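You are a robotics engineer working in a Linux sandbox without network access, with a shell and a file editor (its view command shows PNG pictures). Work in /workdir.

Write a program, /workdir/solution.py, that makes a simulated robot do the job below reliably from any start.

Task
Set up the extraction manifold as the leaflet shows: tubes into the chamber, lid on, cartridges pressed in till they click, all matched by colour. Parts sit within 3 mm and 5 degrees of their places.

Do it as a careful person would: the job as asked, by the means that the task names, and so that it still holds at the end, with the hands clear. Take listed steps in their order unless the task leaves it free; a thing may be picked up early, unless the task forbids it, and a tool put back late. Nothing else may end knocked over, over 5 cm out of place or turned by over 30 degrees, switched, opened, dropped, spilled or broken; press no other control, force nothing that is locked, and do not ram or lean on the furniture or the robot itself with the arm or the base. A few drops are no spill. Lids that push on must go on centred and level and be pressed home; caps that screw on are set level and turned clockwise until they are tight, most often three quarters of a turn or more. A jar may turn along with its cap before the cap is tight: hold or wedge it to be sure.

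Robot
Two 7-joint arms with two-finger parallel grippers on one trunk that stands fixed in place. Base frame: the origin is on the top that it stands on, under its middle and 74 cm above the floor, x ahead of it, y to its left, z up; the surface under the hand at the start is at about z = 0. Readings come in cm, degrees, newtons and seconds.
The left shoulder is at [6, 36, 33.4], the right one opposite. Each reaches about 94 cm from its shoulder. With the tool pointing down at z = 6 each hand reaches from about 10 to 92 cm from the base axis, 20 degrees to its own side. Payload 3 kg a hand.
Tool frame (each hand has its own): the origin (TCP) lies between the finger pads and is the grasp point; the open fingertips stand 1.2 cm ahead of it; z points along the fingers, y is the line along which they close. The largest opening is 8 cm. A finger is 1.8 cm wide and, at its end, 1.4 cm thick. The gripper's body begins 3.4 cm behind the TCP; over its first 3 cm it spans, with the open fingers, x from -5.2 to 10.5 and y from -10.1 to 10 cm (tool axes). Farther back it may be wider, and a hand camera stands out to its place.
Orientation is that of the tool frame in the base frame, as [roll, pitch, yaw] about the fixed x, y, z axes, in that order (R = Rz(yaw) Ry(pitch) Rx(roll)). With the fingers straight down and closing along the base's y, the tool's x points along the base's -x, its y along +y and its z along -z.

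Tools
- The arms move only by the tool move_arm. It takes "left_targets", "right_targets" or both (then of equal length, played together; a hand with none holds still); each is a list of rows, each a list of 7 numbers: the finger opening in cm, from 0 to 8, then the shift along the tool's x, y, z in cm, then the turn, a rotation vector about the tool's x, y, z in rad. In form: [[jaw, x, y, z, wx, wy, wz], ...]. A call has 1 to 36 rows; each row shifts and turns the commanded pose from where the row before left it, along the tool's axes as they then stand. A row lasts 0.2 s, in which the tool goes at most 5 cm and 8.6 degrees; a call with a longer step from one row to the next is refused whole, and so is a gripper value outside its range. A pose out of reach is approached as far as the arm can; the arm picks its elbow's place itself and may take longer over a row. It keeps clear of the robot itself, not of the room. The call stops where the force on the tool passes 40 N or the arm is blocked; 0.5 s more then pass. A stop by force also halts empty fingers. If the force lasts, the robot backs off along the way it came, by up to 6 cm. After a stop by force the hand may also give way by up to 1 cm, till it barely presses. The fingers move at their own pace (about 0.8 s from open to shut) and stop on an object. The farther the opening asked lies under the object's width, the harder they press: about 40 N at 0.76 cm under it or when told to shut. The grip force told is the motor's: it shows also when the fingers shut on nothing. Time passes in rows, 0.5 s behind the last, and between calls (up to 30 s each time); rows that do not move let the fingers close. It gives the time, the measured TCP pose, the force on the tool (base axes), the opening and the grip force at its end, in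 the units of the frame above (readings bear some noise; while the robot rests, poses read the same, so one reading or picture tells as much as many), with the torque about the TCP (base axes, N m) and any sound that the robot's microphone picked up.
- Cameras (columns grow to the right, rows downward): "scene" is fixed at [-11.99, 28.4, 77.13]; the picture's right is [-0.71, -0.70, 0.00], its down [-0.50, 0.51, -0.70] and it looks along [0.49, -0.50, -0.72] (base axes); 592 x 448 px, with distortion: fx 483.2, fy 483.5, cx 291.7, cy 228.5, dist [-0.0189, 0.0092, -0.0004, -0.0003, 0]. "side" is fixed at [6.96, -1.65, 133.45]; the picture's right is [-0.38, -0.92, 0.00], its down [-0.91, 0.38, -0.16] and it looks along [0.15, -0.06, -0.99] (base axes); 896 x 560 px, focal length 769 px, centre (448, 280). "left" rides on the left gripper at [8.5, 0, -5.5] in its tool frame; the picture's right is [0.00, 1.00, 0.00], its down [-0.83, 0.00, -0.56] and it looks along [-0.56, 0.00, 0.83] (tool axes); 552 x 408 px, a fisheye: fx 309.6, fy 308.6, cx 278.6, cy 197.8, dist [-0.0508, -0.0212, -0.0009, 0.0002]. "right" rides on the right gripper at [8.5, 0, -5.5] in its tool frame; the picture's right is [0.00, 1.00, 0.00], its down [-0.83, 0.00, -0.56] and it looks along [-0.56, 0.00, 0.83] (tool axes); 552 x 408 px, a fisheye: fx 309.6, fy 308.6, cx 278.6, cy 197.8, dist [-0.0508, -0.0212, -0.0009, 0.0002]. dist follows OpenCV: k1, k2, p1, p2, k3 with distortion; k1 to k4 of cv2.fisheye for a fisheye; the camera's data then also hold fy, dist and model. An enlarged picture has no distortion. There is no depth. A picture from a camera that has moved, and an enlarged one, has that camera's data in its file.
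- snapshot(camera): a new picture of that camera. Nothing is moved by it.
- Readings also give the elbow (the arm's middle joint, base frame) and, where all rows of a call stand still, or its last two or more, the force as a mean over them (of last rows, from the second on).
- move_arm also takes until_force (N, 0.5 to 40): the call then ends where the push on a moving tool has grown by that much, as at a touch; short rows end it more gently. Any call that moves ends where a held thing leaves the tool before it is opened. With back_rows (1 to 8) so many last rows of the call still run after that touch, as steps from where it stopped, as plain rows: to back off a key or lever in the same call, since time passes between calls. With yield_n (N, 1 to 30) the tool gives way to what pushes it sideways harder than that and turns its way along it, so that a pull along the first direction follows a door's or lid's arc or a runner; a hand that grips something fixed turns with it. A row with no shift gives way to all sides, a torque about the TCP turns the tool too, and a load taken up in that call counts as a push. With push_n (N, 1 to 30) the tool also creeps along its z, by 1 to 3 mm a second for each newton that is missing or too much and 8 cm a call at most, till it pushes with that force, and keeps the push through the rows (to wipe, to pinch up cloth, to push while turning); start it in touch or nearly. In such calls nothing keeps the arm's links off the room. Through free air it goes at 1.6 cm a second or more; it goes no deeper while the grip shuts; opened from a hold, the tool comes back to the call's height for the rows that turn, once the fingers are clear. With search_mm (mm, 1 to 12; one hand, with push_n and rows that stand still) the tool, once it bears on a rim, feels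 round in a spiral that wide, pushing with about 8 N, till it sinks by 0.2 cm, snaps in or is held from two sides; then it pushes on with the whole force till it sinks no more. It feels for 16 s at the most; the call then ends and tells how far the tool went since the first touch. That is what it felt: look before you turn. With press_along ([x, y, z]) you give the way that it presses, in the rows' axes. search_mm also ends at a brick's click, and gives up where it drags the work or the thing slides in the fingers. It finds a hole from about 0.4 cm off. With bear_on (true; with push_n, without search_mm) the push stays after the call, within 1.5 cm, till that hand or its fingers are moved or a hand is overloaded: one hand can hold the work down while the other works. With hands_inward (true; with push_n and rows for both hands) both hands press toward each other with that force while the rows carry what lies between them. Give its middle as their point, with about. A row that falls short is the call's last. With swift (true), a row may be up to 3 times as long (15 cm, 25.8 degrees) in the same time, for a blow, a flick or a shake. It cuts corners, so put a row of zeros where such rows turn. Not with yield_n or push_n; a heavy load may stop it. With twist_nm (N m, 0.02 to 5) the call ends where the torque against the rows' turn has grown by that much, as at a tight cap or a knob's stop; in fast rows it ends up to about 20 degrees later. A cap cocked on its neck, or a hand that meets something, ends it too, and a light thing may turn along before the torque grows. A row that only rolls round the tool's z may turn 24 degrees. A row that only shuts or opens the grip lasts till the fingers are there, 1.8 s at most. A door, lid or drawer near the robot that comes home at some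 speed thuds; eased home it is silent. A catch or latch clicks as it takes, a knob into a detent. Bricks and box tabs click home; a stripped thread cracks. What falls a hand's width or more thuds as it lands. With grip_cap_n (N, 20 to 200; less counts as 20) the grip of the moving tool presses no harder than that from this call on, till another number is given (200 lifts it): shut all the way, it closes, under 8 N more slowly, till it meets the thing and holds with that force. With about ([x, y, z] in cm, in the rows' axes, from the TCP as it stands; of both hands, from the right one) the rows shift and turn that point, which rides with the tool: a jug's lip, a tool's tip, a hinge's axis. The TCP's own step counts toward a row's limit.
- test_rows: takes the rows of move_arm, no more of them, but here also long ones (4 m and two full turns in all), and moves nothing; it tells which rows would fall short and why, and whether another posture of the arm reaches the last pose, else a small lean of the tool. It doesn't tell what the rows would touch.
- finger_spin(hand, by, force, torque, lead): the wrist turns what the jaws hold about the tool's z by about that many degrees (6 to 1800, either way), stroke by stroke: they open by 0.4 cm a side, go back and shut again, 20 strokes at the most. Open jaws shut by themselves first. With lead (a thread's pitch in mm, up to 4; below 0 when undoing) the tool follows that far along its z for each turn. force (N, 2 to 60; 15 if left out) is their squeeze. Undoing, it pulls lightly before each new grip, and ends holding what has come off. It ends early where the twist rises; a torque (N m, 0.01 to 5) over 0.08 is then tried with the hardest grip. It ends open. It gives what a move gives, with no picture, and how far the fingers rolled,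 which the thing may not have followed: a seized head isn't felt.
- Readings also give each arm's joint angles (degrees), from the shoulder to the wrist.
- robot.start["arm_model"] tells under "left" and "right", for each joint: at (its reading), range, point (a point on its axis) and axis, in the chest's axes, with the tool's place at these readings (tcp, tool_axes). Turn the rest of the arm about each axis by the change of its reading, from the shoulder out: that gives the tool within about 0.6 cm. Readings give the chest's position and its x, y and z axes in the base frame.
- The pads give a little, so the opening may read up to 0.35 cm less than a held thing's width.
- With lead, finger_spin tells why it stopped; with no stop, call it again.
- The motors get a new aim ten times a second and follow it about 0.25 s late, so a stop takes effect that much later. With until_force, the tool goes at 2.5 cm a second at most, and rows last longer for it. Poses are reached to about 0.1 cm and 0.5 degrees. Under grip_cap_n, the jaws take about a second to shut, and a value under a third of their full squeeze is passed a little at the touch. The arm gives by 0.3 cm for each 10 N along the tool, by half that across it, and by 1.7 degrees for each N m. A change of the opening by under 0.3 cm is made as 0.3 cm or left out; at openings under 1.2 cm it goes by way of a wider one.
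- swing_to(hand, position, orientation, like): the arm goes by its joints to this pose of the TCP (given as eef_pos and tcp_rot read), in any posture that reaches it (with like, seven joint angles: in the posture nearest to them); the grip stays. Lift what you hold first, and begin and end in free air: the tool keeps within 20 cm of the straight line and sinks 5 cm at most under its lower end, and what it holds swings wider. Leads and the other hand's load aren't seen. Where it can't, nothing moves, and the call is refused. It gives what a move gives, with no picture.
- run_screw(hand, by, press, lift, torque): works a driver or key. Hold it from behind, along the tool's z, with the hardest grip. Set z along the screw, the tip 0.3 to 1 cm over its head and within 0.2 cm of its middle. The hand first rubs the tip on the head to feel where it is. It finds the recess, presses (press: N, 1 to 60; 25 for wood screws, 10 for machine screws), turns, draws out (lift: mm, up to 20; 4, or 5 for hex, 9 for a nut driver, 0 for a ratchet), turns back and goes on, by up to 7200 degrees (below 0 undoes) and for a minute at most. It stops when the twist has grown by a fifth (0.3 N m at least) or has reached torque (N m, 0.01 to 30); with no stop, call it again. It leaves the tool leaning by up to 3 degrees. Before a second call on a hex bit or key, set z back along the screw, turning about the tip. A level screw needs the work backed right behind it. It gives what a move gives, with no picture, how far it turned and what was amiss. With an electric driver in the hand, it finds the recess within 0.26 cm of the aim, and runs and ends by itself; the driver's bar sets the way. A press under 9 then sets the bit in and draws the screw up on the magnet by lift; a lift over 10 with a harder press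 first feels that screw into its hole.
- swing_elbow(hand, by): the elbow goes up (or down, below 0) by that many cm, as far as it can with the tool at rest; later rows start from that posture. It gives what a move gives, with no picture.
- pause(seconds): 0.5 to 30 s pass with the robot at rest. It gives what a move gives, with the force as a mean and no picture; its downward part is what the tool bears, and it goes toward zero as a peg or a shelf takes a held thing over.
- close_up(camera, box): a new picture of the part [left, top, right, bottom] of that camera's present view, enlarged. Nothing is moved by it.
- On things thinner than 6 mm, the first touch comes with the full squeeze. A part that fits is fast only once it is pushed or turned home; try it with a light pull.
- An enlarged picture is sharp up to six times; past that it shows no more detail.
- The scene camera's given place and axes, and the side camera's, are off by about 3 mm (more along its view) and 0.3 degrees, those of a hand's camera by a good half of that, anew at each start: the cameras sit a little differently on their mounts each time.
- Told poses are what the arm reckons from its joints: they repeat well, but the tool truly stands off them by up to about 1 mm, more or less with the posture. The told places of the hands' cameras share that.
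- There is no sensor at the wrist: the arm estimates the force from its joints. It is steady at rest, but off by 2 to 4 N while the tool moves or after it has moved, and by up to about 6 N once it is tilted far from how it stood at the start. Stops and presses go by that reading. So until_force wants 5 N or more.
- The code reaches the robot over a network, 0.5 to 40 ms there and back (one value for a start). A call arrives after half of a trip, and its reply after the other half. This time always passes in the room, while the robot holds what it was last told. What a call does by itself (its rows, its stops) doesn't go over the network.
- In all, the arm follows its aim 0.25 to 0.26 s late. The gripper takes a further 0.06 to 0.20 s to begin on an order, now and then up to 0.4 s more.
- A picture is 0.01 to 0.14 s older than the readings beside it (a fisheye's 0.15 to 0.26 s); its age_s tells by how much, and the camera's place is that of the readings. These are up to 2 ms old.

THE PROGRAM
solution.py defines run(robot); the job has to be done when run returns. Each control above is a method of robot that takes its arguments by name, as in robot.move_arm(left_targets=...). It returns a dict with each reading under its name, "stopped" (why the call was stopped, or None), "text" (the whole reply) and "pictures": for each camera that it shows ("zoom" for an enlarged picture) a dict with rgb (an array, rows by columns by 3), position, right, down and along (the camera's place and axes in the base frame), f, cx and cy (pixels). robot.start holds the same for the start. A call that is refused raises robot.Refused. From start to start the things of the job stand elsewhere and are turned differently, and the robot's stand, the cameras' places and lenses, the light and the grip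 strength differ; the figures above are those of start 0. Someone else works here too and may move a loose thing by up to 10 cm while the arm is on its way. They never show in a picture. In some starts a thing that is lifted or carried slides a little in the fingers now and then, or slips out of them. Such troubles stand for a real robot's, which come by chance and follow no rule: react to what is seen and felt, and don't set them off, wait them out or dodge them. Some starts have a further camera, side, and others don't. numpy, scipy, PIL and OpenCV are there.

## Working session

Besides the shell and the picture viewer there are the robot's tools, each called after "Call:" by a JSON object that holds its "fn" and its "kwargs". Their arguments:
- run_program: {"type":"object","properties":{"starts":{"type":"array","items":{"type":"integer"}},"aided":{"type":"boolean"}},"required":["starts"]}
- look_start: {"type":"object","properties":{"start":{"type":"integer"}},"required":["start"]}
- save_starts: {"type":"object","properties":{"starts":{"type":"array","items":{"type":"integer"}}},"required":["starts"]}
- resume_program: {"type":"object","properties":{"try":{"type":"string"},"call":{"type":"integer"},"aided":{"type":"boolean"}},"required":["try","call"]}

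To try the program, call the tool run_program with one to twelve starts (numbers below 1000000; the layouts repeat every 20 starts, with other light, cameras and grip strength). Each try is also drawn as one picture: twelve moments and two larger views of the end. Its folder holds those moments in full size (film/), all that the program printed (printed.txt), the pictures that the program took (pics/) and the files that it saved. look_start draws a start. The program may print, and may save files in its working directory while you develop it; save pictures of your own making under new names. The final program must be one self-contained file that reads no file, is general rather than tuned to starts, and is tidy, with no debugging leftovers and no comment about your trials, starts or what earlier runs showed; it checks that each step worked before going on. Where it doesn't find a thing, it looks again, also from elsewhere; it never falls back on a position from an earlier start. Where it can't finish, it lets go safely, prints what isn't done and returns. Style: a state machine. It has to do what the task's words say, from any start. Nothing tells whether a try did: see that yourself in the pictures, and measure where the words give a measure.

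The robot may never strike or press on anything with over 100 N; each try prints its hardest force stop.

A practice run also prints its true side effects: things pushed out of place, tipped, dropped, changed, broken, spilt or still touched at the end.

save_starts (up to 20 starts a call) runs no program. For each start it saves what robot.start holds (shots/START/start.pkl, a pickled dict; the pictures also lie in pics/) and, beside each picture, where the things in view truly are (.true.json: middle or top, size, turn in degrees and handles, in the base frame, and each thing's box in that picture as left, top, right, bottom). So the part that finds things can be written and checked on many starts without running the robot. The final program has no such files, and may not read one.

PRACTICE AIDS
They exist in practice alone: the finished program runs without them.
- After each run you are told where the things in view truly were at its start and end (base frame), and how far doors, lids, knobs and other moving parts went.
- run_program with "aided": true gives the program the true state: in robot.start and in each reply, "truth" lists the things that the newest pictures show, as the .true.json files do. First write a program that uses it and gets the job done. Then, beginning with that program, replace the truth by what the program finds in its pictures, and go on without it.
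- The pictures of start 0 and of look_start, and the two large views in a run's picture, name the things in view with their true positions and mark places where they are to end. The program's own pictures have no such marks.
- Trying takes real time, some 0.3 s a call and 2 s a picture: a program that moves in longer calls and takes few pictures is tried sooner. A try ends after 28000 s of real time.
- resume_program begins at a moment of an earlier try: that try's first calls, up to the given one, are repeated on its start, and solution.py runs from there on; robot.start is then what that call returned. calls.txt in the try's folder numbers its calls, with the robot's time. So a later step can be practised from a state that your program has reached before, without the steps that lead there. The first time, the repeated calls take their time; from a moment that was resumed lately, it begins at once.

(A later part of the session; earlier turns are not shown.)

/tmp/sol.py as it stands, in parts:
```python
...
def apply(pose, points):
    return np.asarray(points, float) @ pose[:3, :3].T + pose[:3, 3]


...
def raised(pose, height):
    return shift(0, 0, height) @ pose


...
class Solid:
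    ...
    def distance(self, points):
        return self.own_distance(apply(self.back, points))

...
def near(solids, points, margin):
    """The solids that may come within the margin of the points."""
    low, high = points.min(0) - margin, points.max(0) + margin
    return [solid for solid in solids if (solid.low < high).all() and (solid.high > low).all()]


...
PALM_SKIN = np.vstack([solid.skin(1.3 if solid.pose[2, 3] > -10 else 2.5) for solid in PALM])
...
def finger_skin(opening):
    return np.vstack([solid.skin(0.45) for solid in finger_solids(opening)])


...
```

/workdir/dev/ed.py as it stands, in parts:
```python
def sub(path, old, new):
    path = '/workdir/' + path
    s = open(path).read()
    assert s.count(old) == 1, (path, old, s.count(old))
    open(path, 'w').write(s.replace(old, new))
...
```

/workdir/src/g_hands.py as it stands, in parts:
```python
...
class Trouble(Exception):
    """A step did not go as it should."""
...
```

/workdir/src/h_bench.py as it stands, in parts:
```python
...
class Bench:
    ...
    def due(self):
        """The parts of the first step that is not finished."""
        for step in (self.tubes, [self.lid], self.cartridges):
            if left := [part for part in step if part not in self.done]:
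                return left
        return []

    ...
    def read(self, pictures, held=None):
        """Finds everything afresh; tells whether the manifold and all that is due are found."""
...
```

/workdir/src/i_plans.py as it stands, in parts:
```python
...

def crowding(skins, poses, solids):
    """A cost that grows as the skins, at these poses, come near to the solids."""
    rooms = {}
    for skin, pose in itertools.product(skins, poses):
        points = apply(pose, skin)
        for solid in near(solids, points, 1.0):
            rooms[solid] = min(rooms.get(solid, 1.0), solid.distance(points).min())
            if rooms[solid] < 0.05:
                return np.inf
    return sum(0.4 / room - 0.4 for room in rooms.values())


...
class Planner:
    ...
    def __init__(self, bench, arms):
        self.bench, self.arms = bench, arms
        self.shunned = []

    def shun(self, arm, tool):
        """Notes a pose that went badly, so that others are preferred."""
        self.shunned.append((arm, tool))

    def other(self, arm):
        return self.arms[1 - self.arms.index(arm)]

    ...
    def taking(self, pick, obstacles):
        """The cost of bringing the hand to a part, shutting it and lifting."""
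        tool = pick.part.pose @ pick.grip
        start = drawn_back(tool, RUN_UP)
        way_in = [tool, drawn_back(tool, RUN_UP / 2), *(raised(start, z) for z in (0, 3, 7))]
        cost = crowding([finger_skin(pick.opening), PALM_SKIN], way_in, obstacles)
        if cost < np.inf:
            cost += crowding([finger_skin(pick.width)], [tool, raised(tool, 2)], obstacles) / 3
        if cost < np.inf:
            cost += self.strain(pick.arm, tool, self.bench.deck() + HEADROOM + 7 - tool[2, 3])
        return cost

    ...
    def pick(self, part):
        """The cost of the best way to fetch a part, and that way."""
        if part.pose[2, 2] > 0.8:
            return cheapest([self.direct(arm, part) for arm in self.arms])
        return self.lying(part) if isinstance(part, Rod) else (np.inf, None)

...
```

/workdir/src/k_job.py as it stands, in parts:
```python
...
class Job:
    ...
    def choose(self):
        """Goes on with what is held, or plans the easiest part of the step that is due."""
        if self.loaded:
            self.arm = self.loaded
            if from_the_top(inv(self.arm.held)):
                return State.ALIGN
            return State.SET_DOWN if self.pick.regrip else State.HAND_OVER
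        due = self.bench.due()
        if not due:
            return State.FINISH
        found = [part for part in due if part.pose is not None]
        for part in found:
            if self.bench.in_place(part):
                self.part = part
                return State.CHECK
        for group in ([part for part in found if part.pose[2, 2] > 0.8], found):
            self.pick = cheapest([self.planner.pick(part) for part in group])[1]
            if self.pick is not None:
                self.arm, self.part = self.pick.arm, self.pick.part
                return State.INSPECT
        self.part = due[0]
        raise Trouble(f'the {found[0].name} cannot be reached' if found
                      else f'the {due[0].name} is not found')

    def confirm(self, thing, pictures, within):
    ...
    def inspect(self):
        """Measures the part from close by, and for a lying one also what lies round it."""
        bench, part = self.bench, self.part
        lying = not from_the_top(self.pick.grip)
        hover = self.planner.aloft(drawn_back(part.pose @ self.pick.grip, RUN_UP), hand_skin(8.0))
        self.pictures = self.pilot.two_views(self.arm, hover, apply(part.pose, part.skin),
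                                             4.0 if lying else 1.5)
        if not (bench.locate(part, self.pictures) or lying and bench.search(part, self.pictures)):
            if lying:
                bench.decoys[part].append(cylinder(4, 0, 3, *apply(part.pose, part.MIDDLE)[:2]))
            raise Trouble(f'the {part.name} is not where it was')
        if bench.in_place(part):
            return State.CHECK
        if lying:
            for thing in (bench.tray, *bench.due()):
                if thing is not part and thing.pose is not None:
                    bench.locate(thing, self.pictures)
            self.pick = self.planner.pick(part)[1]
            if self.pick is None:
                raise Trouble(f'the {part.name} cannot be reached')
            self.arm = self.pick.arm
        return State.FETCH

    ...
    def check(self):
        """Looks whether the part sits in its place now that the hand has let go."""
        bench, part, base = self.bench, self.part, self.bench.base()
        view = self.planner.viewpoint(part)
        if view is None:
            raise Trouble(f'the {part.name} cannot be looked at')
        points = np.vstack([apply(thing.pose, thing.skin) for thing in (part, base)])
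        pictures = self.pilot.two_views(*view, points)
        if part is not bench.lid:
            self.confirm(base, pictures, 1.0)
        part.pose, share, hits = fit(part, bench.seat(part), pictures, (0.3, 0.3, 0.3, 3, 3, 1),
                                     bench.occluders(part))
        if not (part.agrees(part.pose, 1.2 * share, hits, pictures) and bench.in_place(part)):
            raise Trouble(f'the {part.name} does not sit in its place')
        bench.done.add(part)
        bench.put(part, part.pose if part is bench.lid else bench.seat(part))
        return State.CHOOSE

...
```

```bash
cd /workdir && cat src/e_things.py src/f_search.py
```

```text
# --------------------------------------------------------------------------- the things

PLACES = {'red': -6.0, 'yellow': -2.0, 'green': 2.0, 'blue': 6.0}
RESTS, LOOSE = (0.5, 0.5, 0.06, 0.2, 0.2, 5), (0.7, 0.7, 0.7, 12, 12, 5)


class Pads:
    """The open finger pads as their own camera should see them."""

    def __init__(self, mount):
        rows = []
        for side in (1, -1):
            for a, b, outward in (((-0.88, 4.05, -0.52), (-0.88, 4.75, -0.52), (-1, 0, 0)),
                                  ((-0.88, 4.0, -0.48), (-0.88, 4.0, 0.05), (0, -1, 0)),
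                                  ((0.88, 4.1, 0.99), (0.88, 4.75, 0.99), (0, 0, 1)),
                                  ((0.88, 4.955, -0.4), (0.88, 4.955, 0.75), (0, 1, 0)),
                                  ((-0.8, 4.82, -0.52), (0.7, 4.82, -0.52), (0, 1, 0))):
                a, b, outward = np.array([a, b, outward]) * [1, side, 1]
                rows.append(line(apply(inv(mount), a), apply(inv(mount), b),
                                 outward @ mount[:3, :3], 'dark', 12))
        self.rows = np.vstack(rows)

    def outline(self, eye):
        return self.rows


class Thing:
    """Something on the bench: its pose once it is found, its outline and its solids."""
    MIDDLE, SHARE = (0, 0, 0), 0.35
    solids = ()
    doubt = 0.0  # how much better than usual a fit has to be to show that it has not moved

    def __init__(self, name, colour=None):
        self.name, self.colour, self.pose = name, colour, None

    def body(self):
        return [] if self.pose is None else placed(self.solids, self.pose)

    def screens(self):
        """Those of its solids that cannot be seen through."""
        return self.body()

    def skin(self):
        return np.vstack([solid.skin(0.9) for solid in self.solids])

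    def settle(self, pose):
        """A guess of its pose set onto its support, and how far that may be off."""
        return flat(*pose[:2, 3], 0, yaw_of(pose)), RESTS

    def agrees(self, pose, share, hits, pictures):
        """Whether a fit is good enough to be believed."""
        return share > self.SHARE and hits > 25

    def mistakable(self, pose):
        """Other poses in which it looks much the same."""
        return []


class Board(Thing):
    """A slate-blue plate with something standing on it."""
    TOP, HALF = 0.8, (0, 0)

    def outline(self, eye):
        return frame(*self.HALF, self.TOP - 0.1, 'slate')


class Holder(Board):
    HALF = 9.5, 4
    solids = [box((-9.5, 9.5), (-4, 4), (0, Board.TOP)), box((-8.5, 8.5), (-1.7, 1.7), (0, 3.4))]


class Tray(Board):
    HALF, PEGS = (10, 7.2), [(x, 5.2) for x in (-6.6, -2.2, 2.2, 6.6)]
    solids = ([box((-10, 10), (-7.2, 7.2), (0, Board.TOP))]
              + [cylinder(0.75, 0, 1.9, *peg) for peg in PEGS])

    def outline(self, eye):
        return np.vstack([super().outline(eye)]
                         + [arc((*peg, 1.9), 0.25, 'dark', count=6) for peg in self.PEGS])

    def mistakable(self, pose):
        return [pose @ turn('z', 180)]


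class Leaflet(Thing):
    """Its frame is at its lower front edge, with x into the stand."""
    LEAN, WIDTH = 30, 42

    def span(self, low, high):
        """Covers wherever the sheet can reach, given the part of it that was seen."""
        sheet = box((-0.2, 12), (min(low, high - self.WIDTH) - 0.5,
                                 max(high, low + self.WIDTH) + 0.5), (-1, 31))
        self.solids = [sheet.moved(turn('y', self.LEAN))]


class Chamber(Thing):
    RACK, RIM, SHARE = 4.62, 9.6, 0.3
    GAUGE = box((9, 13), (-2.4, 2.4), (3, 9))
    BRIM = ([box((-9.1, 9.1), (y - 0.4, y + 0.4), (9.3, 9.6)) for y in (-3.7, 3.7)]
            + [box((x - 0.4, x + 0.4), (-4.1, 4.1), (9.3, 9.6)) for x in (-8.7, 8.7)])
    doubt = 0.15
    solids = [box((-9, 9), (3.5, 4), (0, RIM)), box((-9, 9), (-4, -3.5), (0, RIM)),
              box((8.5, 9), (-4, 4), (0, RIM)), box((-9, -8.5), (-4, 4), (0, RIM)),
              box((-9.4, 9.4), (-4.4, 4.4), (0, 1)), GAUGE]

    def screens(self):
        return [] if self.pose is None else placed(self.BRIM, self.pose)

    def outline(self, eye):
        foot = frame(9.37, 4.37, 0.08, 'dark', count=20)
        rows = [foot[((eye - foot[:, :3]) * unit(foot[:, 6:9])).sum(1) > 1]]
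        for colour, x in PLACES.items():
            rows += [arc((x, 0, self.RACK), 1.475, colour),
                     arc((x, 0, self.RACK), 1.0, colour, (-1, 0), count=12)]
        rows = np.vstack(rows)
        return np.vstack([rows[~self.GAUGE.hides(eye, rows[:, :3])],
                          frame(9.02, 4.02, 9.55, 'mint'), frame(8.38, 3.38, 9.55, 'mint', -1)])


class Lid(Thing):
    """Its frame is under its lip. It is taken by its two middle ports."""
    PLATE, BAR, PORT = 1.4, 2.63, 3.57
    SEAT, SHARE = 9.0, 0.5
    WIDTH, OPEN_TO_TAKE, OPEN_TO_LEAVE, SPINS = 5.4, 6.6, 6.4, (0,)
    SNUG, SLID, PIVOTS = (0.06, 0.25, 0.25, 4, 1, 3), (0.1, 0.5, 0.4, 12, 2, 6), (-15, 15)
    VANTAGE, POISE, FOOT, TOLERANCE, SKEW = 10.5, 1.6, (0, 0, 0), 0.07, 1.2
    ENTERED, SEATED, PUSH = 0.4, 0.22, 22
    solids = ([box((-9, 9), (-4, 4), (0, PLATE)), box((-8, 8), (-1.3, 1.3), (PLATE, BAR))]
              + [cylinder(0.7, 2.6, 3.6, x) for x in PLACES.values()])

    def settle(self, pose):
        for support in (0, Board.TOP, self.SEAT):
            if abs(pose[2, 3] - support) < 0.25 and tilt_between(pose, np.eye(4)) < 2:
                return flat(*pose[:2, 3], support, yaw_of(pose)), RESTS
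        return pose, LOOSE

    def top_grips(self, lean):
        tips = 1.2 * np.cos(np.radians(lean)) + 0.9 * abs(np.sin(np.radians(lean)))
        return [pointing_down((0, 0, self.BAR + 0.14 + tips), yaw, lean) for yaw in (90, -90)]

    def centred(self, held):
        """Its pose in the tool's frame once the pads have shut on it."""
        return shift(0, -held[1, 3], 0) @ held

    def outline(self, eye):
        rows = [frame(9.05, 4.01, 1.23, 'any', count=6)]
        for colour, x in PLACES.items():
            port = Barrel(eye, 0.672, x)
            rows += [port.rear(self.PORT, 1, colour), port.front(self.BAR, -1, colour),
                     port.sides(self.BAR, self.PORT, colour, 3)]
        return np.vstack(rows)


class Rod(Thing):
    """A tube or a cartridge. Its frame is at its mouth, with z out of it."""
    RADIUS, STORED = 0.8, 8.3
    WIDTH, OPEN_TO_TAKE, SPINS = 1.6, 3.2, range(0, 360, 15)
    SNUG, SLID = (0.08, 0.04, 0.25, 0.6, 3, 1), (0.4, 0.04, 0.3, 0.6, 10, 1)
    PIVOTS = -27, -19, -10, 10, 19, 27

    def settle(self, pose):
        return pose, (0.5, 0.5, 0.1, 2, 2, 1) if pose[2, 2] > 0.98 else (*LOOSE[:5], 1)

    def top_grips(self, lean):
        return [pointing_down((0, 0, -self.GRIP), 0, lean)]

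    def centred(self, held):
        """Its pose in the tool's frame once the pads have shut on it."""
        axis, depth = held[:3, 2], held[:3, 2] @ held[:3, 3]
        x, _, z = apply(held, [0, 0, -depth])
        return shift(x, 0, z) @ turn('y', np.degrees(np.arctan2(*axis[::2]))) @ shift(0, 0, depth)

    def mistakable(self, pose):
        middle = shift(*self.MIDDLE)
        return [] if pose[2, 2] > 0.7 else [pose @ middle @ turn('x', 180) @ inv(middle)]

    def agrees(self, pose, share, hits, pictures):
        band = apply(pose, self.MIDDLE)
        misses = (np.cross(band - p.eye, p.rays(p.patches(self.colour))) for p in pictures)
        return (super().agrees(pose, share, hits, pictures)
                and any((np.linalg.norm(miss, axis=1) < 1.1).any() for miss in misses))


class Tube(Rod):
    LENGTH, BAND = 7.5, (-2.27, -0.73)
    MIDDLE, SEAT, SHARE = (0, 0, -1.5), 8.55, 0.42
    GRIP, OPEN_TO_LEAVE = 0.4, 2.2
    VANTAGE, POISE, FOOT, TOLERANCE, SKEW = 10.5, 4.6, (0, 0, -LENGTH), 0.12, 2.0
    ENTERED, SEATED, PUSH = 3.2, 0.4, 12
    solids = [cylinder(Rod.RADIUS, -LENGTH, 0)]

    def outline(self, eye):
        band, glass = Barrel(eye, 0.805), Barrel(eye, 0.76)
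        low, high = self.BAND
        ball = (0.8 - self.LENGTH) * UP
        view = unit(eye - ball)
        side = unit(np.cross(UP, view))
        angles = np.linspace(-1.2, 1.2, 9)[:, None]
        spokes = np.cos(angles) * np.cross(side, view) + np.sin(angles) * side
        return np.vstack([band.sides(low, high, self.colour, 8),
                          band.front(low, -1, self.colour), band.front(high, 1, self.colour),
                          arc((0, 0, 0), 0.78, 'any', count=16), glass.sides(ball[2], low, 'any'),
                          edges(ball + 0.76 * spokes, np.cross(view, spokes), spokes, 'any')])


class Cartridge(Rod):
    LENGTH, BAND, BODY = 7.3, (-3.4, -1.45), -6.4
    MIDDLE, SEAT, SHARE = (0, 0, -2.4), 10.05, 0.52
    GRIP, OPEN_TO_LEAVE = 1.4, 2.8
    VANTAGE, POISE, FOOT, TOLERANCE, SKEW = 4.0, 1.35, (0, 0, -LENGTH), 0.07, 2.0
    FLANGE = cylinder(1.05, -0.2, 0)
    solids = [FLANGE, cylinder(Rod.RADIUS, BODY, 0), cylinder(0.2, -LENGTH, BODY)]

    def outline(self, eye):
        band, body, flange, tip = (Barrel(eye, radius) for radius in (0.795, 0.795, 1.053, 0.19))
        low, high = self.BAND
        barrel = np.vstack([band.sides(low, high, self.colour, 8),
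                            band.front(low, -1, self.colour), band.front(high, 1, self.colour),
                            body.sides(self.BODY, low, 'any'), body.front(self.BODY, -1, 'any')])
        nose = tip.sides(-self.LENGTH, self.BODY, 'any', 6)
        rows = [barrel[~self.FLANGE.hides(eye, barrel[:, :3], 0.05)],
                nose[~self.solids[1].hides(eye, nose[:, :3], 0.05)], flange.front(-0.05, 1, 'any')]
        if eye[2] > 0.19 * np.hypot(*eye[:2]):
            rows += [arc((0, 0, 0), 0.62, 'dark', count=16), flange.rear(-0.05, 1, 'any')]
        return np.vstack(rows)


# --------------------------------------------------------------------------- finding things

def spots(pictures, colour, height, solids, radius=0.0):
    """Places at this height where the pictures agree on a patch that no solid explains.

    With a radius, the patch is taken to be on the near side of an upright cylinder.
    """
    seen = []
    for picture in pictures:
        patches = picture.patches(colour)
        patches = patches[picture.shows(picture.on_level(patches, 0), solids)]
        points = picture.on_level(patches, height)
        seen.append(points + 0.8 * radius * unit((points - picture.eye) * [1, 1, 0]))
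    points = np.vstack(seen)
    points = points[(np.abs(points[:, :2] - [30, 0]) < [27, 65]).all(1)]
    views, votes, pull = np.zeros(len(points)), np.zeros(len(points)), np.zeros_like(points)
    for picture, own in zip(pictures, seen):
        views += picture.shows(picture.on_level(picture.project(points), 0), solids)
        if len(own) and len(points):
            misses = own[np.linalg.norm(own - points[:, None], axis=2).argmin(1)] - points
            vote = np.maximum(0, 1 - (misses ** 2).sum(1) / 1.8)
            votes += vote
            pull += vote[:, None] * misses
    found = []
    for i in np.argsort(-votes):
        point = points[i] + pull[i] / votes[i]
        agreed = views[i] < 3 or votes[i] > 1.4
        if agreed and all(np.linalg.norm(point - other) > 0.6 for other in found):
            found.append(point)
    return found


def row_guesses(pictures, foot, height, solids):
    """Poses for a thing at height 'foot' that bears the four colours in a row."""
    found = {colour: spots(pictures, colour, foot + height, solids) for colour in COLOURS}
    for a, b in itertools.combinations(COLOURS, 2):
        for p, q in itertools.product(found[a], found[b]):
            axis = unit(p - q)
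            if abs(np.linalg.norm(p - q) - (PLACES[a] - PLACES[b])) < 0.7:
                x, y, _ = (p + q - axis * (PLACES[a] + PLACES[b])) / 2
                yield flat(x, y, foot, np.degrees(np.arctan2(axis[1], axis[0])))


def rod_guesses(pictures, rod, solids):
    """Poses for a tube or cartridge that stands in its holder or lies."""
    band = np.mean(rod.BAND)
    for point in spots(pictures, rod.colour, rod.STORED + band, solids, rod.RADIUS):
        yield shift(*point[:2], rod.STORED)
    for height in (1.0, 1.9):
        for point in spots(pictures, rod.colour, height, solids):
            lying = [flat(*point, yaw) @ turn('y', 90) @ shift(0, 0, -band)
                     for yaw in range(0, 180, 15)]
            pose = max(lying, key=lambda pose: contrast(rod, pose, pictures))
            yield pose
            yield from rod.mistakable(pose)


def best_fit(thing, guesses, pictures, solids, taken=(), doubt=0.0):
    """Fits the most promising guesses; gives the best pose, or None where none agrees."""
    tried, fits = [], []

    def attempt(guess):
        guess, slack = thing.settle(guess)
        pose, share, hits = fit(thing, guess, pictures, slack, solids)
        if share > 0.6 * thing.SHARE and gap(guess, pose)[0] > 0.25:
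            pose, share, hits = fit(thing, pose, pictures, slack, solids)
        good = (thing.agrees(pose, share - doubt, hits, pictures)
                and clearance(apply(pose, thing.MIDDLE), taken) > 0)
        fits.append((good, share ** 2 * hits, pose))

    for guess in sorted(guesses, key=lambda pose: -contrast(thing, pose, pictures)):
        gaps = [gap(guess, other) for other in tried]
        if len(tried) < 24 and all(d > 0.6 or a > 4 for d, a in gaps):
            tried.append(guess)
            attempt(guess)
    for _, _, pose in sorted(fits, key=lambda found: found[:2])[-3:]:
        for other in thing.mistakable(pose):
            attempt(other)
    good, _, pose = max(fits, key=lambda found: found[:2], default=(False, 0, None))
    return pose if good else None


def board_guesses(pictures, board, taken):
    """Poses at which the pictures show a slate-blue border of the board's size."""
    cell, corner = 0.4, np.array([0.0, -70.0])
    grid = np.stack(np.meshgrid(np.arange(160), np.arange(350), indexing='ij'), -1) * cell + corner
    points = np.dstack([grid, np.full(grid.shape[:2], board.TOP)])
    votes, views = np.zeros((2, *grid.shape[:2]), np.float32)
    for picture in pictures:
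        shown = picture.shows(points.reshape(-1, 3)).reshape(votes.shape)
        red, green, blue = cv2.split(picture.colour_at(points))
        bluish = np.clip((blue - red - 3) / (0.12 * blue + 1), 0, 1)
        votes += shown * bluish * (abs(red + blue - 2 * green) < 15)
        views += shown
    slate = votes / np.maximum(views, 1.5)
    for solid in taken:
        slate[solid.distance(points) < 0.5] = 0
    patch = (np.indices((71, 71, 1)).transpose(1, 2, 3, 0)[:, :, 0] - [35, 35, 0]) * cell
    for yaw in range(0, 180, 5):
        beyond = (np.abs(apply(turn('z', -yaw), patch)[..., :2]) - board.HALF).max(-1)
        border = np.where(np.abs(beyond) < 1.2, -np.sign(beyond), 0).astype(np.float32)
        match = cv2.filter2D(slate, -1, border / (border > 0).sum())
        peaks = (match == cv2.dilate(match, np.ones((31, 31)))) & (match > 0.15)
        yield from (flat(x, y, 0, yaw) for x, y in grid[peaks])


def landmarks(pictures):
    """Points above the bench that two pictures both show, from the texture round them."""
    sift, matcher = cv2.SIFT_create(1500), cv2.BFMatcher(crossCheck=True)
    marked = [(p, *sift.detectAndCompute(np.uint8(np.clip(p.rgb.mean(2), 0, 255)), None))
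              for p in pictures]
    found = [np.zeros((0, 3))]
    for (a, keys_a, looks_a), (b, keys_b, looks_b) in itertools.combinations(marked, 2):
        if keys_a and keys_b and np.linalg.norm(b.eye - a.eye) > 3:
            pairs = matcher.match(looks_a, looks_b)
            u = a.rays(np.array([keys_a[m.queryIdx].pt for m in pairs]))
            v = b.rays(np.array([keys_b[m.trainIdx].pt for m in pairs]))
            normal = np.cross(u, v)
            depth = (np.cross(b.eye - a.eye, v) * normal).sum(1) / ((normal ** 2).sum(1) + 1e-9)
            points = a.eye + depth[:, None] * u
            meet = np.abs(unit(normal) @ (b.eye - a.eye)) < 0.15
            found.append(points[meet & (points[:, 2] > 1) & (points[:, 2] < 27)])
    return np.vstack(found)


def find_leaflet(leaflet, pictures):
    """Finds the leaflet as the leaning plane that holds the most landmarks."""
    points = landmarks(pictures)
    points = points[(points[:, 0] > 25) & (points[:, 0] < 80)]
    most = 15
    for yaw in range(-50, 51) if len(points) else ():
        local = apply(turn('z', -yaw), points)
        foot = local[:, 0] - local[:, 2] * np.tan(np.radians(leaflet.LEAN))
        near = np.abs(foot[:, None] - foot) < 0.3
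        on_it = near[near.sum(1).argmax()]
        if on_it.sum() > most:
            most = on_it.sum()
            leaflet.pose = turn('z', yaw) @ shift(np.median(foot[on_it]), 0, 0)
            leaflet.span(*np.percentile(local[on_it, 1], [1, 99]))
    return most > 15
```

```bash
cd /workdir && cat src/g_hands.py src/h_bench.py src/j_pilot.py
```

```text
# --------------------------------------------------------------------------- the hands

class Trouble(Exception):
    """A step did not go as it should."""


class Refusal(Trouble):
    """The robot did not accept a call."""


class Unseen(Trouble):
    """A picture does not show a thing where it should be."""


class OutOfReach(Trouble):
    """An arm does not get to a pose, and nothing has been disturbed."""

    def __init__(self, arm, pose):
        super().__init__(f'the {arm.hand} hand does not get where it is needed')
        self.arm, self.pose = arm, pose


class Arm:
    """One arm with its gripper and camera, and the part that it carries."""

    def __init__(self, robot, hand, readings):
        self.robot, self.hand, self.readings = robot, hand, readings
        self.kinematics = Kinematics(robot.start, hand)
        self.side = self.kinematics.side
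        self.lens = robot.start['pictures'][hand]
        camera = shift(*self.lens['position'])
        camera[:3, :3] = np.transpose([self.lens[axis] for axis in ('right', 'down', 'along')])
        self.mount = inv(self.pose) @ camera
        self.gains = None
        self.opening, self.gripped = 8.0, 0.0
        self.part = self.held = self.taken = None
        self.parked = self.still = self.calibrated = self.clicked = False

    @property
    def pose(self):
        pose = shift(*self.readings[self.hand + '_eef_pos'])
        angles = self.readings[self.hand + '_tcp_rot']
        pose[:3, :3] = Rotation.from_euler('xyz', angles, degrees=True).as_matrix()
        return pose

    @property
    def joints(self):
        return np.array(self.readings[self.hand + '_joint angles'])

    @property
    def width(self):
        return self.readings[self.hand + '_grip_width']

    def body(self):
        return placed(PALM + finger_solids(self.width), self.pose)

    def skin(self):
        """Points all over the hand and its part, in the tool's frame."""
        skin = hand_skin(self.width)
        return skin if self.part is None else np.vstack([skin, apply(self.held, self.part.skin)])

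    def call(self, control, **arguments):
        try:
            reply = getattr(self.robot, control)(**arguments)
        except self.robot.Refused as refusal:
            raise Refusal(f'the {self.hand} arm refused a move: {refusal}')
        self.readings.update(reply)
        self.still = control == 'pause'
        self.clicked |= any(sound in str(reply.get('heard')) for sound in ('snap', 'click'))
        if self.part is not None:
            part = self.part
            part.pose = self.pose @ self.held
            if self.width < self.gripped - 0.7:
                self.part = part.pose = None
                raise Trouble(f'the {part.name} slipped out of the fingers')
        return reply

    def rows(self, poses, pace):
        rows, at = [], self.pose
        for goal in poses:
            distance, angle = gap(at, goal)
            count = int(np.ceil(max(distance / pace, angle / 8, 1)))
            stops = [blend(at, goal, i / count) for i in range(count + 1)]
            rows += [[self.opening, *step_between(a, b).tolist()] for a, b in zip(stops, stops[1:])]
            at = goal
        return rows

    def follow(self, poses, pace=4.0, **limits):
        """Goes through the poses by 'pace' cm a row; gives the last reply."""
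        rows = self.rows(poses, pace)
        self.parked = False
        for first in range(0, len(rows), 36):
            reply = self.call('move_arm', **{self.hand + '_targets': rows[first:first + 36]},
                              **limits)
            if reply['stopped']:
                break
        return reply

    def swing(self, pose, posture):
        angles = Rotation.from_matrix(pose[:3, :3]).as_euler('xyz', degrees=True)
        self.call('swing_to', hand=self.hand, position=pose[:3, 3].tolist(),
                  orientation=angles.tolist(), like=posture.tolist())

    def is_at(self, pose, within=0.4):
        distance, angle = gap(self.pose, pose)
        return distance < within and angle < 7 * within

    def rehearse(self, *poses):
        rows = self.rows(poses, 3.0)[:36]
        if 'fall short' in self.robot.test_rows(**{self.hand + '_targets': rows})['text']:
            raise OutOfReach(self, poses[-1])

    def creep(self, *poses):
        """Goes slowly through poses near things, and backs off from any touch."""
        start = self.pose
        if self.follow(poses, 0.5, until_force=9)['stopped'] and not self.is_at(poses[-1], 0.3):
            gone = gap(start, self.pose)[0]
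            self.follow([blend(self.pose, start, min(1.0, 1.5 / (gone + 0.01)))], 1.0)
            raise Trouble(f'the {self.hand} hand touched something on its way')
        if not self.is_at(poses[-1]):
            raise Trouble(f'the {self.hand} hand fell short')

    def press(self, depth, force, pace):
        """Goes straight down until the push has grown by the force; gives the reply."""
        goal = raised(self.pose, -depth)
        reply = self.follow([goal], pace, until_force=force)
        give = self.pose[2, 3] - goal[2, 3]
        if not reply['stopped'] and give > 0.15:
            self.follow([raised(self.pose, give)], 0.5)
        return reply

    def set_fingers(self, opening, **limits):
        self.opening = opening
        self.follow([self.pose], **limits)

    def grasp(self, part, width):
        """Shuts the fingers, softly at first; they have to stop at the part's width."""
        opening = self.opening
        for squeeze in (20, 200):
            self.set_fingers(0.0, grip_cap_n=squeeze)
        if abs(self.width - width) > 0.35:
            self.set_fingers(opening)
            raise Trouble(f'the fingers missed the {part.name}')
        held = inv(self.pose) @ part.pose
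        self.held = self.taken = part.centred(held) if width == part.WIDTH else held
        self.part, self.gripped, self.clicked = part, self.width, False

    def release(self, opening):
        self.part = None
        self.set_fingers(opening)

    def window(self, points, margin):
        """The box in the fisheye picture that holds the points with a margin in cm."""
        local = apply(inv(self.pose @ self.mount), np.atleast_2d(points))
        off_axis = np.hypot(local[:, :1], local[:, 1:2]) + 1e-9
        angle = np.arctan2(off_axis, local[:, 2:])
        angle *= 1 + self.lens['dist'][0] * angle ** 2 + self.lens['dist'][1] * angle ** 4
        centre = self.lens['cx'], self.lens['cy']
        pixels = centre + self.lens['f'] * angle * local[:, :2] / off_axis
        border = self.lens['f'] * margin / np.linalg.norm(local, axis=1, keepdims=True)
        low = np.clip((pixels - border).min(0), [70, 0], [420, 320])
        high = np.clip((pixels + border).max(0), low + 60, [484, 384])
        return [int(v) for v in (*low, *high)]

    def zoom(self, window):
        if not self.still:
            self.call('pause', seconds=0.5)
        return self.robot.close_up(camera=self.hand, box=window)['pictures']['zoom']

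    def develop(self, data, tool):
        return Picture(data, tool @ self.mount, self.gains, placed(finger_solids(self.width), tool))

    def look(self, points, margin=1.0):
        data = self.zoom(self.window(points, margin))
        return self.develop(data, self.pose)

    def calibrate(self):
        """Finds how the camera sits on its mount, from the sight of the open finger pads."""
        windows = [self.window(apply(self.pose, [0, y, 0.2]), 1.7) for y in (-4.4, 4.4)]
        pictures = [Picture(self.zoom(window), np.eye(4), 1) for window in windows]
        pose, share, _ = fit(Pads(self.mount), np.eye(4), pictures, [0.18] * 6)
        if share > 0.8:
            self.mount, self.calibrated = self.mount @ inv(pose), True

    def refit(self, picture, screens=()):
        """Measures how the part sits in the fingers: as it was taken, slid, or pivoted."""
        part, fits = self.part, []
        changes = [(0.08, np.eye(4), part.SNUG)]
        changes += [(0.0, shift(aside, 0, 0), part.SLID) for aside in (0, -0.7, 0.7)]
        changes += [(-0.05, turn('y', angle), part.SLID) for angle in part.PIVOTS]
        guesses = [(bonus, raised(self.pose @ change @ self.taken, slide), slack)
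                   for bonus, change, slack in changes for slide in (0.6, 0, -0.5, -1.0)]
        for bonus, guess, slack in guesses + [(0.0, part.pose, part.SLID)]:
            pose, share, hits = fit(part, guess, [picture], slack, screens, 0.45)
            if part.agrees(pose, 1.2 * share, hits, [picture]):
                fits.append((share + bonus, pose))
        if not fits:
            raise Unseen(f'the {part.name} is not seen in the fingers')
        part.pose = max(fits, key=lambda found: found[0])[1]
        self.held = inv(self.pose) @ part.pose


# --------------------------------------------------------------------------- the bench

FIXTURES = [box((-20, 120), (-100, 100), (-10, 0)), box((-5, 8), (-5, 5), (0, 70)),
            cylinder(11.7, 0, 40, 6, 36), cylinder(11.7, 0, 40, 6, -36)]


class Bench:
    """What is known of the things on the bench."""

    def __init__(self):
        self.chamber, self.lid = Chamber('chamber'), Lid('lid')
        self.leaflet = Leaflet('leaflet')
        self.tubes = [Tube(f'{colour} tube', colour) for colour in COLOURS]
        self.cartridges = [Cartridge(f'{colour} cartridge', colour) for colour in COLOURS]
        self.tray, self.holder = Tray('tray'), Holder('tube holder')
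        self.parts = [*self.tubes, self.lid, *self.cartridges]
        self.things = [self.chamber, self.leaflet, self.tray, self.holder, *self.parts]
        self.placed, self.done = set(), set()
        self.decoys = collections.defaultdict(list)
        self.lost = True

    def due(self):
        """The parts of the first step that is not finished."""
        for step in (self.tubes, [self.lid], self.cartridges):
            if left := [part for part in step if part not in self.done]:
                return left
        return []

    def base(self):
        """What shows where the manifold stands."""
        return self.lid if self.lid in self.done else self.chamber

    def seat(self, part):
        """Where a part belongs."""
        if part is self.lid:
            return self.chamber.pose @ shift(0, 0, part.SEAT)
        base = self.lid if part in self.cartridges else self.chamber
        return base.pose @ shift(PLACES[part.colour], 0, part.SEAT)

    def in_place(self, part, within=0.35):
        """Whether a part is at its seat; a cartridge is judged by its tip, which snaps in."""
        seat = self.seat(part)
        point, tilt = (part.FOOT, 20) if isinstance(part, Cartridge) else (part.MIDDLE, 6)
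        distance = np.linalg.norm(apply(part.pose, point) - apply(seat, point))
        return distance < within and tilt_between(part.pose, seat) < tilt

    def bodies(self, *but):
        return [solid for thing in self.things if thing not in but for solid in thing.body()]

    def obstacles(self, *but):
        return FIXTURES + self.bodies(*but)

    def occluders(self, thing):
        return [solid for other in self.things if other is not thing for solid in other.screens()]

    def deck(self):
        """The height of the tallest loose thing, wherever it may stand by now."""
        if self.placed & set(self.cartridges):
            return Lid.SEAT + Cartridge.SEAT
        return Lid.SEAT + Lid.PORT if self.lid in self.placed else Chamber.RIM

    def guesses(self, thing, pictures):
        screen = self.leaflet.body()
        if thing is self.chamber:
            heights = thing.RACK, Tube.SEAT + Tube.MIDDLE[2]
            return [pose for z in heights for pose in row_guesses(pictures, 0, z, screen)]
        if thing is self.lid:
            levels = [(z, 3.3) for z in (0, Board.TOP, 2.0, thing.SEAT, thing.SEAT + 0.6)]
            if thing in self.done:
                levels = [(thing.SEAT, 3.3), (thing.SEAT, Cartridge.SEAT + Cartridge.MIDDLE[2])]
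            return [pose for level in levels for pose in row_guesses(pictures, *level, screen)]
        if isinstance(thing, Board):
            return board_guesses(pictures, thing, self.tray.body() if thing is self.holder else [])
        return rod_guesses(pictures, thing, screen + self.look_alikes(thing))

    def look_alikes(self, rod):
        """Solids round whatever else bears the colour of this tube or cartridge."""
        twin = self.cartridges[COLOURS.index(rod.colour)]
        likes = [(self.lid, cylinder(1.0, 2.3, 3.9, PLACES[rod.colour])),
                 (self.chamber, box((-9.3, 9.3), (-4.3, 4.3), (0, Chamber.RIM))),
                 (twin, cylinder(1.1, -4, -0.8))]
        return self.decoys[rod] + [solid.moved(thing.pose) for thing, solid in likes
                                   if thing is not rod and thing.pose is not None]

    def locate(self, thing, pictures):
        """Measures a thing where it was last; tells whether it is still there."""
        pose = best_fit(thing, [thing.pose], pictures, self.occluders(thing), doubt=thing.doubt)
        if pose is None:
            thing.doubt /= 2
        return self.put(thing, pose)

    def search(self, thing, pictures):
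        """Looks for a thing anywhere in the pictures; tells whether it is found."""
        guesses = [*self.guesses(thing, pictures)] + ([] if thing.pose is None else [thing.pose])
        taken = self.look_alikes(thing) if isinstance(thing, Rod) else []
        pose = best_fit(thing, guesses, pictures, self.occluders(thing), taken)
        if pose is None and taken and thing in self.due() and self.base().pose is not None:
            holes = [self.base().pose @ shift(x, 0, thing.SEAT + 0.2) for x in PLACES.values()]
            pose = best_fit(thing, holes, pictures, self.occluders(thing))
        return self.put(thing, pose)

    def sunk(self, points):
        """How deep points seem to lie in the bench or in a board."""
        ground = np.zeros(len(points))
        for board in (self.tray, self.holder):
            if board.pose is not None:
                beyond = np.abs(apply(inv(board.pose), points)[:, :2]) - board.HALF
                ground[beyond.max(1) < -0.4] = board.TOP
        return (ground - points[:, 2]).max()

    def put(self, thing, pose):
        """Notes a thing's pose, if there is one; what is already assembled goes with it."""
        if pose is None:
            return False
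        if isinstance(thing, Rod) and pose[2, 2] < 0.7:
            pose = raised(pose, np.clip(self.sunk(apply(pose, thing.skin)), 0, 0.35))
        thing.pose = pose
        if thing is self.base():
            if thing is self.lid:
                self.chamber.pose = flat(*pose[:2, 3], 0, yaw_of(pose))
            for part in self.done - {self.lid}:
                part.pose = self.seat(part)
        return True

    def read(self, pictures, held=None):
        """Finds everything afresh; tells whether the manifold and all that is due are found."""
        find_leaflet(self.leaflet, pictures)
        things = [self.lid, self.chamber, *self.cartridges, self.tray, self.holder, *self.tubes]
        loose = set(things) - self.done - {self.chamber, held}
        for thing in loose:
            thing.pose = None
        found = [thing for thing in things
                 if (thing in loose or thing is self.base()) and self.search(thing, pictures)]
        self.lost = self.base() not in found
        wanted = [] if held else [self.leaflet, *self.due()]
        return not self.lost and all(thing.pose is not None for thing in wanted)


# --------------------------------------------------------------------------- travelling

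SURVEY_WINDOW = [130, 0, 426, 290]
SURVEY_ROUNDS = [(34, 90), (24, 65), (41, 110)]


class Pilot:
    """Takes the hands from place to place, over the things on the bench."""

    def __init__(self, bench, planner):
        self.bench, self.planner = bench, planner

    def rise(self, arm):
        above = self.planner.aloft(arm.pose, arm.skin())
        if not arm.is_at(above, 0.5):
            arm.follow([above], 1.5)

    def sweep(self, arm, goal, posture):
        """Follows the straight line between two postures, raised wherever it is too low."""
        skin, change = arm.skin(), posture - arm.joints
        tall = self.bench.leaflet.body() + self.planner.other(arm).body()
        distance, angle = gap(arm.pose, goal)
        far = distance > 13 or angle > 20 or abs(change[6]) > 90
        count = int(np.abs(change).max() / 6) + 2 if far else 2
        path = []
        for pose in arm.kinematics.chain(np.linspace(arm.joints, posture, count))[0][1:-1]:
            pose = self.planner.aloft(pose, skin)
            lifts = (z for z in range(25) if clearance(apply(raised(pose, z), skin), tall) > 1)
            path.append(raised(pose, next(lifts, 0)))
        for poses in (path + [goal], [goal]):
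            if arm.follow(poses, 4.0 if arm.part is None else 3.0)['stopped']:
                raise Trouble(f'the {arm.hand} arm was stopped on its way')
            if arm.is_at(goal):
                break
        sag = arm.kinematics.chain(posture)[1][2] - arm.kinematics.chain(arm.joints)[1][2]
        if sag > 6:
            with contextlib.suppress(Refusal):
                arm.call('swing_elbow', hand=arm.hand, by=float(sag))

    def park(self, arm):
        if not arm.parked:
            self.rise(arm)
            rest = arm.kinematics.chain(RESTING)[0]
            self.sweep(arm, rest, RESTING)
            if np.abs(arm.joints - RESTING).max() > 30 and arm.pose[2, 3] > 45:
                with contextlib.suppress(Refusal):
                    arm.swing(rest, RESTING)
            arm.parked = True

    def travel(self, arm, goal, opening=None, alone=True, within=0.4):
        """Takes a hand to a pose in free air, with the other out of the way unless it is needed."""
        if alone:
            self.park(self.planner.other(arm))
        self.rise(arm)
        if opening is not None and arm.part is None:
            arm.opening = opening
        posture = arm.kinematics.solve(goal, arm.joints)[0]
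        if posture is not None:
            self.sweep(arm, goal, posture)
            if not arm.is_at(goal, within):
                arm.follow([goal])
            if not arm.is_at(goal, within) and alone:
                arm.follow([raised(arm.pose, 10)])
                with contextlib.suppress(Refusal):
                    arm.swing(raised(goal, 10), posture)
                    arm.follow([goal])
        if not arm.is_at(goal, within):
            raise OutOfReach(arm, goal)

    def two_views(self, arm, hover, points, margin=1.0):
        """Pictures of the points from both sides of a pose."""
        pictures, skin = [], hand_skin(8.0)
        for side in (1, -1):
            steps = [self.planner.aloft(hover @ shift(0, side * y, -2), skin) for y in (5, 3, 1)]
            free = (pose for pose in steps if arm.kinematics.solve(pose)[1] < 4
                    and clearance(apply(pose, skin), FIXTURES + self.bench.leaflet.body()) > 1)
            try:
                self.travel(arm, next(free, hover), 8.0, within=5.0)
            except OutOfReach:
                self.travel(arm, hover, 8.0, within=3.0)
            pictures.append(arm.look(points, margin))
        return pictures

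    def overview(self, arm, x, yaw):
        """Pictures of the bench from a row of places across it."""
        shots = []
        for y in (46, 26, 6, -14):
            pose = pointing_down((x, arm.side * y, 38), -arm.side * yaw)
            if arm.kinematics.solve(pose)[1] < 3:
                self.travel(arm, pose, 8.0, within=3.0)
                if not arm.calibrated and arm.part is None:
                    arm.calibrate()
                shots.append((arm.zoom(SURVEY_WINDOW), arm.pose))
        if arm.gains is None:
            pixels = np.vstack([data['rgb'].reshape(-1, 3)[::7] for data, _ in shots])
            arm.gains = 140 / np.median(pixels, 0)
        pictures = [arm.develop(*shot) for shot in shots]
        for picture, (_, tool) in zip(pictures, shots if arm.part is not None else ()):
            picture.blockers += placed(arm.part.solids, tool @ arm.held)
        return pictures
```

```bash
cd /workdir && cat dev/ed.py && cat > /tmp/e.py <<'EOF'
exec(open('/workdir/dev/ed.py').read())
P='/workdir/src/i_plans.py'
sub(P, '''def crowding(skins, poses, solids):
    """A cost that grows as the skins, at these poses, come near to the solids."""
    rooms = {}
    for skin, pose in itertools.product(skins, poses):
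        points = apply(pose, skin)
        for solid in near(solids, points, 1.0):
            rooms[solid] = min(rooms.get(solid, 1.0), solid.distance(points).min())
''', '''def crowding(skins, poses, solids, daring=0.0):
    """A cost that grows as the skins, at these poses, come near to the solids.

    Daring counts as so much more room; for any skin but the palm's, a third of it.
    """
    rooms = {}
    for skin, pose in itertools.product(skins, poses):
        points, more = apply(pose, skin), daring if skin is PALM_SKIN else daring / 3
        for solid in near(solids, points, 1.0):
            rooms[solid] = min(rooms.get(solid, 1.0), solid.distance(points).min() + more)
''')
sub(P, '''        self.shunned = []

''', '''        self.shunned = []
        self.daring = 0.0

''')
sub(P, '''        cost = crowding([finger_skin(pick.opening), PALM_SKIN], way_in, obstacles)
''', '''        cost = crowding([finger_skin(pick.opening), PALM_SKIN], way_in, obstacles, self.daring)
''')
sub(P, '''            cost += crowding([finger_skin(pick.width)], [tool, raised(tool, 2)], obstacles) / 3
''', '''            cost += crowding([finger_skin(pick.width)], [tool, raised(tool, 2)], obstacles,
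                             self.daring) / 3
''')
sub(P, '''    def other(self, arm):
''', '''    def dare(self):
        """Allows a tighter way to a part that has none; the slow approach ends at a touch."""
        self.daring = min(0.8, self.daring + 0.27)

    def other(self, arm):
''')
P='/workdir/src/k_job.py'
sub(P, '''        self.part = due[0]
        raise Trouble(f'the {found[0].name} cannot be reached' if found
                      else f'the {due[0].name} is not found')
''', '''        self.part = (found or due)[0]
        if found:
            self.planner.dare()
        raise Trouble(f'the {self.part.name} ' + ('cannot be reached' if found else 'is not found'))
''')
sub(P, '''            if self.pick is None:
                raise Trouble(f'the {part.name} cannot be reached')
''', '''            if self.pick is None:
                self.planner.dare()
                raise Trouble(f'the {part.name} cannot be reached')
''')
sub(P, '''        bench.done.add(part)
''', '''        bench.done.add(part)
        self.planner.daring = 0.0
''')
EOF
python3 /tmp/e.py && awk 'length>100' src/*.py; cat dev/t_fall.py; cat dev/hooks.py
```

```text
def sub(path, old, new):
    path = '/workdir/' + path
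    s = open(path).read()
    assert s.count(old) == 1, (path, old, s.count(old))
    open(path, 'w').write(s.replace(old, new))
def between(path, first, last, new):
    path = '/workdir/' + path
    s = open(path).read()
    i = s.index(first); j = len(s) if last is None else s.index(last, i)
    open(path, 'w').write(s[:i] + new + s[j:])
import sys;sys.path.insert(0,'/workdir/dev')
from t_plan import *
def setup(k):
    s=k%20; rng=np.random.default_rng(k); b=Bench();r=R(s);rd=dict(r.start);arms=[Arm(r,h,rd) for h in('right','left')];P=Planner(b,arms)
    for t in b.things: t.pose=S[s][t.name][0]
    b.leaflet.solids=S[s]['leaflet'][1]
    order=list(rng.permutation(4)); n=rng.integers(0,4); rod=b.cartridges[order[n]]; home=rod.pose[:2,3].copy()
    for p in b.tubes+[b.lid]+[b.cartridges[i] for i in range(4) if i!=order[n]]:
        p.pose=b.seat(p);b.done.add(p);b.placed.add(p)
    for _ in range(1000):
        c=home+rng.uniform(0,.5)*(b.chamber.pose[:2,3]-home)+rng.normal(0,6,2)
        T=flat(*c,0.92,rng.uniform(0,360))@turn('y',88)@shift(0,0,3.6)
        if b.tray.pose is not None and b.tray.solids[0].moved(b.tray.pose).distance(np.r_[c,.4])<0: T=raised(T,.8)
        if clearance(apply(T,rod.skin),b.obstacles(rod)[1:])>0.02: break
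    rod.pose=T; return b,P,rod,c,T
def case(k):
    b,P,rod,c,T=setup(k); t0=time.time(); c_,pick=P.pick(rod); sk=apply(T,rod.skin)
    print(k,'FAIL' if pick is None else 'ok',desc(pick),f'{c_:.1f}',c.round(0),'chamber %.1f leaflet %.1f fix %.1f tray %.1f'%(clearance(sk,b.chamber.body(),30),clearance(sk,b.leaflet.body(),30),clearance(sk,FIXTURES[1:],30),clearance(sk,b.tray.body(),30)),round(time.time()-t0),flush=True)
if __name__=='__main__':
    from multiprocessing import Pool
    a=[int(x) for x in sys.argv[1:]]
    Pool(2).map(case,a or range(120),1)


# ---- DEV HOOKS
import pickle, time, os
np.set_printoptions(precision=2, suppress=True, linewidth=200)
_LOG = open('log.txt', 'w'); _T0 = time.time(); _D = dict(n=0, job=None, truth={}, calls=0)
def _log(*a): print(*a, file=_LOG, flush=True)
def _pp(T): return f"[{T[0,3]:.2f} {T[1,3]:.2f} {T[2,3]:.2f}|z {T[0,2]:.3f} {T[1,2]:.3f} {T[2,2]:.2f}|yaw {yaw_of(T):.1f}]"
_TN = {Tube: ('collection tube', (0, 0, -3.75)), Cartridge: ('extraction cartridge', (0, 0, -3.65)), Lid: ('manifold lid', (0, 0, 1.8)), Chamber: ('manifold chamber', (1.75, 0, 4.8))}
def _truth(thing, pose):
    if type(thing) not in _TN: return ''
    name, m = _TN[type(thing)]; c = apply(pose, m); v = _D['truth'].get(name)
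    if not v: return ''
    x = min(v, key=lambda x: np.linalg.norm(c - x['centre']))
    return f"ERR {c - x['centre']} tilt {tilt_between(pose, np.eye(4)):.1f}/{x['tilt']}"
_call = Arm.call
def _hcall(self, control, **k):
    f = getattr(self.robot, control)
    class P:
        Refused = self.robot.Refused
    def g(**k):
        r = f(**k); _D['calls'] += 1
        if control != 'pause':
            rows = k.get(self.hand + '_targets', [])
            _log(f"   #{_D['calls']} t{r['clock']:.0f} {self.hand[0]} {control if control!='move_arm' else ''} n{len(rows)}", {a: b for a, b in k.items() if 'targets' not in a} or '', np.array(r[self.hand + '_eef_pos']), 'F', r[self.hand + '_ft_force'], 'w', r[self.hand + '_grip_width'], 'q' + str([round(v) for v in r[self.hand + '_joint angles']]).replace(' ', '') if len(rows) > 7 and len(k) == 1 or not rows else '', (r['stopped'] or '')[:110], r.get('heard') or '')
        return r
    robot = self.robot; self.robot = P(); setattr(self.robot, control, g)
    try: return _call(self, control, **k)
    finally: self.robot = robot
Arm.call = _hcall
def _hzoom(self, window):
    if not self.still: self.call('pause', seconds=0.5)
    r = self.robot.close_up(camera=self.hand, box=window); _D['calls'] += 1
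    if r.get('truth'):
        _D['truth'] = {}
        for x in r['truth']: _D['truth'].setdefault(x['name'], []).append(x)
    z = dict(r['pictures']['zoom']); z['n'] = _D['calls']; z['truth'] = r.get('truth')
    return z
Arm.zoom = _hzoom
_pinit = Picture.__init__
def _hpinit(self, data, *a, **k):
    _pinit(self, data, *a, **k); self.n = data['n']; self.data = data; self.gains = a[1]
Picture.__init__ = _hpinit
def _save(p):
    if not os.path.exists(f'p{p.n}.pkl'):
        pickle.dump(dict(jpg=cv2.imencode('.jpg', p.data['rgb'], [cv2.IMWRITE_JPEG_QUALITY, 97, cv2.IMWRITE_JPEG_SAMPLING_FACTOR, cv2.IMWRITE_JPEG_SAMPLING_FACTOR_444])[1], data={a: p.data[a] for a in ('f', 'cx', 'cy', 'truth')}, pose=p.pose, gains=p.gains, blockers=[(s.pose, s.half, s.radius) for s in p.blockers]), open(f'p{p.n}.pkl', 'wb'))
_fit = fit; _FITS = []
def fit(thing, guess, pictures, slack, solids=(), reach=0.5):
    r = _fit(thing, guess, pictures, slack, solids, reach)
    for p in pictures: _save(p)
    if not _D.get('quiet'):
        name = getattr(thing, 'name', 'pads'); d = gap(guess, r[0])
        _log(f"  fit{len(_FITS)} {name} p{[p.n for p in pictures]} share {r[1]:.2f} hits {r[2]:.0f} moved {d[0]:.2f}/{d[1]:.1f}", _pp(r[0]), _truth(thing, r[0]))
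        _FITS.append(dict(name=name, guess=guess, pics=[p.n for p in pictures], slack=slack, solids=[(s.pose, s.half, s.radius) for s in solids], reach=reach, result=r, state=_D.get('state'), tool={a.hand: a.pose for a in _D['job'].arms}))
        pickle.dump(_FITS, open('fits.pkl', 'wb'))
    return r
_read = Bench.read
def _hread(self, pictures, *a):
    _D['quiet'] = True; t = time.time(); r = _read(self, pictures, *a); _D['quiet'] = False
    _log(f'  read {[p.n for p in pictures]} {time.time()-t:.0f}s')
    for th in self.things: _log('    ', th.name, None if th.pose is None else _pp(th.pose))
    return r
Bench.read = _hread
def _wrap(name):
    f = getattr(Job, name)
    def g(self):
        _D['job'] = self; _D['state'] = name
        _log(f"== {name.upper()} {getattr(self.part, 'name', '')} #{_D['calls']} real {time.time()-_T0:.0f}")
        try: r = f(self)
        except Trouble as e: _log('!! TROUBLE', name, e); raise
        except Exception: _log('!! CRASH', name, __import__('traceback').format_exc()); raise
        if r in (State.INSPECT, State.FETCH):
            k = self.pick; m = inv(k.grip)[:3, 2]
            _log(f"  pick {k.part.name} {k.arm.hand} tilt {np.degrees(np.arctan2(-m[0], -m[2])):.0f} depth {-k.grip[2,3]:.1f} open {k.opening} regrip {k.regrip}", _pp(k.part.pose @ k.grip))
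        return r
    setattr(Job, name, g)
for _s in list(State)[:-1]: _wrap(_s.name.lower())
_sweep = Pilot.sweep
def _hsweep(self, arm, goal, posture):
    _sweep(self, arm, goal, posture); d = gap(arm.pose, goal)
    if np.abs(arm.joints - posture).max() > 20 or d[0] > 0.4 or d[1] > 3: _log('  POSTURE want', posture.round(), 'got', arm.joints.round(), _pp(goal), f'off {d[0]:.1f}/{d[1]:.0f}')
Pilot.sweep = _hsweep
_height = Job.height
def _hheight(self):
    h = _height(self); _log(f'  height {h:.2f}'); return h
Job.height = _hheight
_refit = Arm.refit
def _hrefit(self, picture, screens=()):
    _D['quiet'] = True; before = self.held
    try: _refit(self, picture, screens)
    finally: _D['quiet'] = False
    h = self.held; ax = h[:3, 2]; fit(self.part, self.part.pose, [picture], [0.01] * 6, screens, reach=0.1)
    _log(f"  inhand x {h[0,3]-self.taken[0,3]:+.2f} z {h[2,3]-self.taken[2,3]:+.2f} turned {gap(h, self.taken)[1]:.1f}")
Arm.refit = _hrefit
def _hrehearse(self, *poses):
    r = self.robot.test_rows(**{self.hand + '_targets': self.rows(poses, 3.0)[:36]}); _D['calls'] += 1
    if 'fall short' in r['text']:
        _log('  REHEARSE', r['text'][:400]); raise OutOfReach(self, poses[-1])
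Arm.rehearse = _hrehearseTraceback (most recent call last):
  File "/tmp/e.py", line 3, in <module>
    sub(P, '''def crowding(skins, poses, solids):
    ~~~^^^^^^^^^^^^^^^^^^^^^^^^^^^^^^^^^^^^^^^^^^
        """A cost that grows as the skins, at these poses, come near to the solids."""
        ^^^^^^^^^^^^^^^^^^^^^^^^^^^^^^^^^^^^^^^^^^^^^^^^^^^^^^^^^^^^^^^^^^^^^^^^^^^^^^
    ...<14 lines>...
                rooms[solid] = min(rooms.get(solid, 1.0), solid.distance(points).min() + more)
                ^^^^^^^^^^^^^^^^^^^^^^^^^^^^^^^^^^^^^^^^^^^^^^^^^^^^^^^^^^^^^^^^^^^^^^^^^^^^^^
    ''')
    ^^^^
  File "<string>", line 3, in sub
FileNotFoundError: [Errno 2] No such file or directory: '/workdir//workdir/src/i_plans.py'
```

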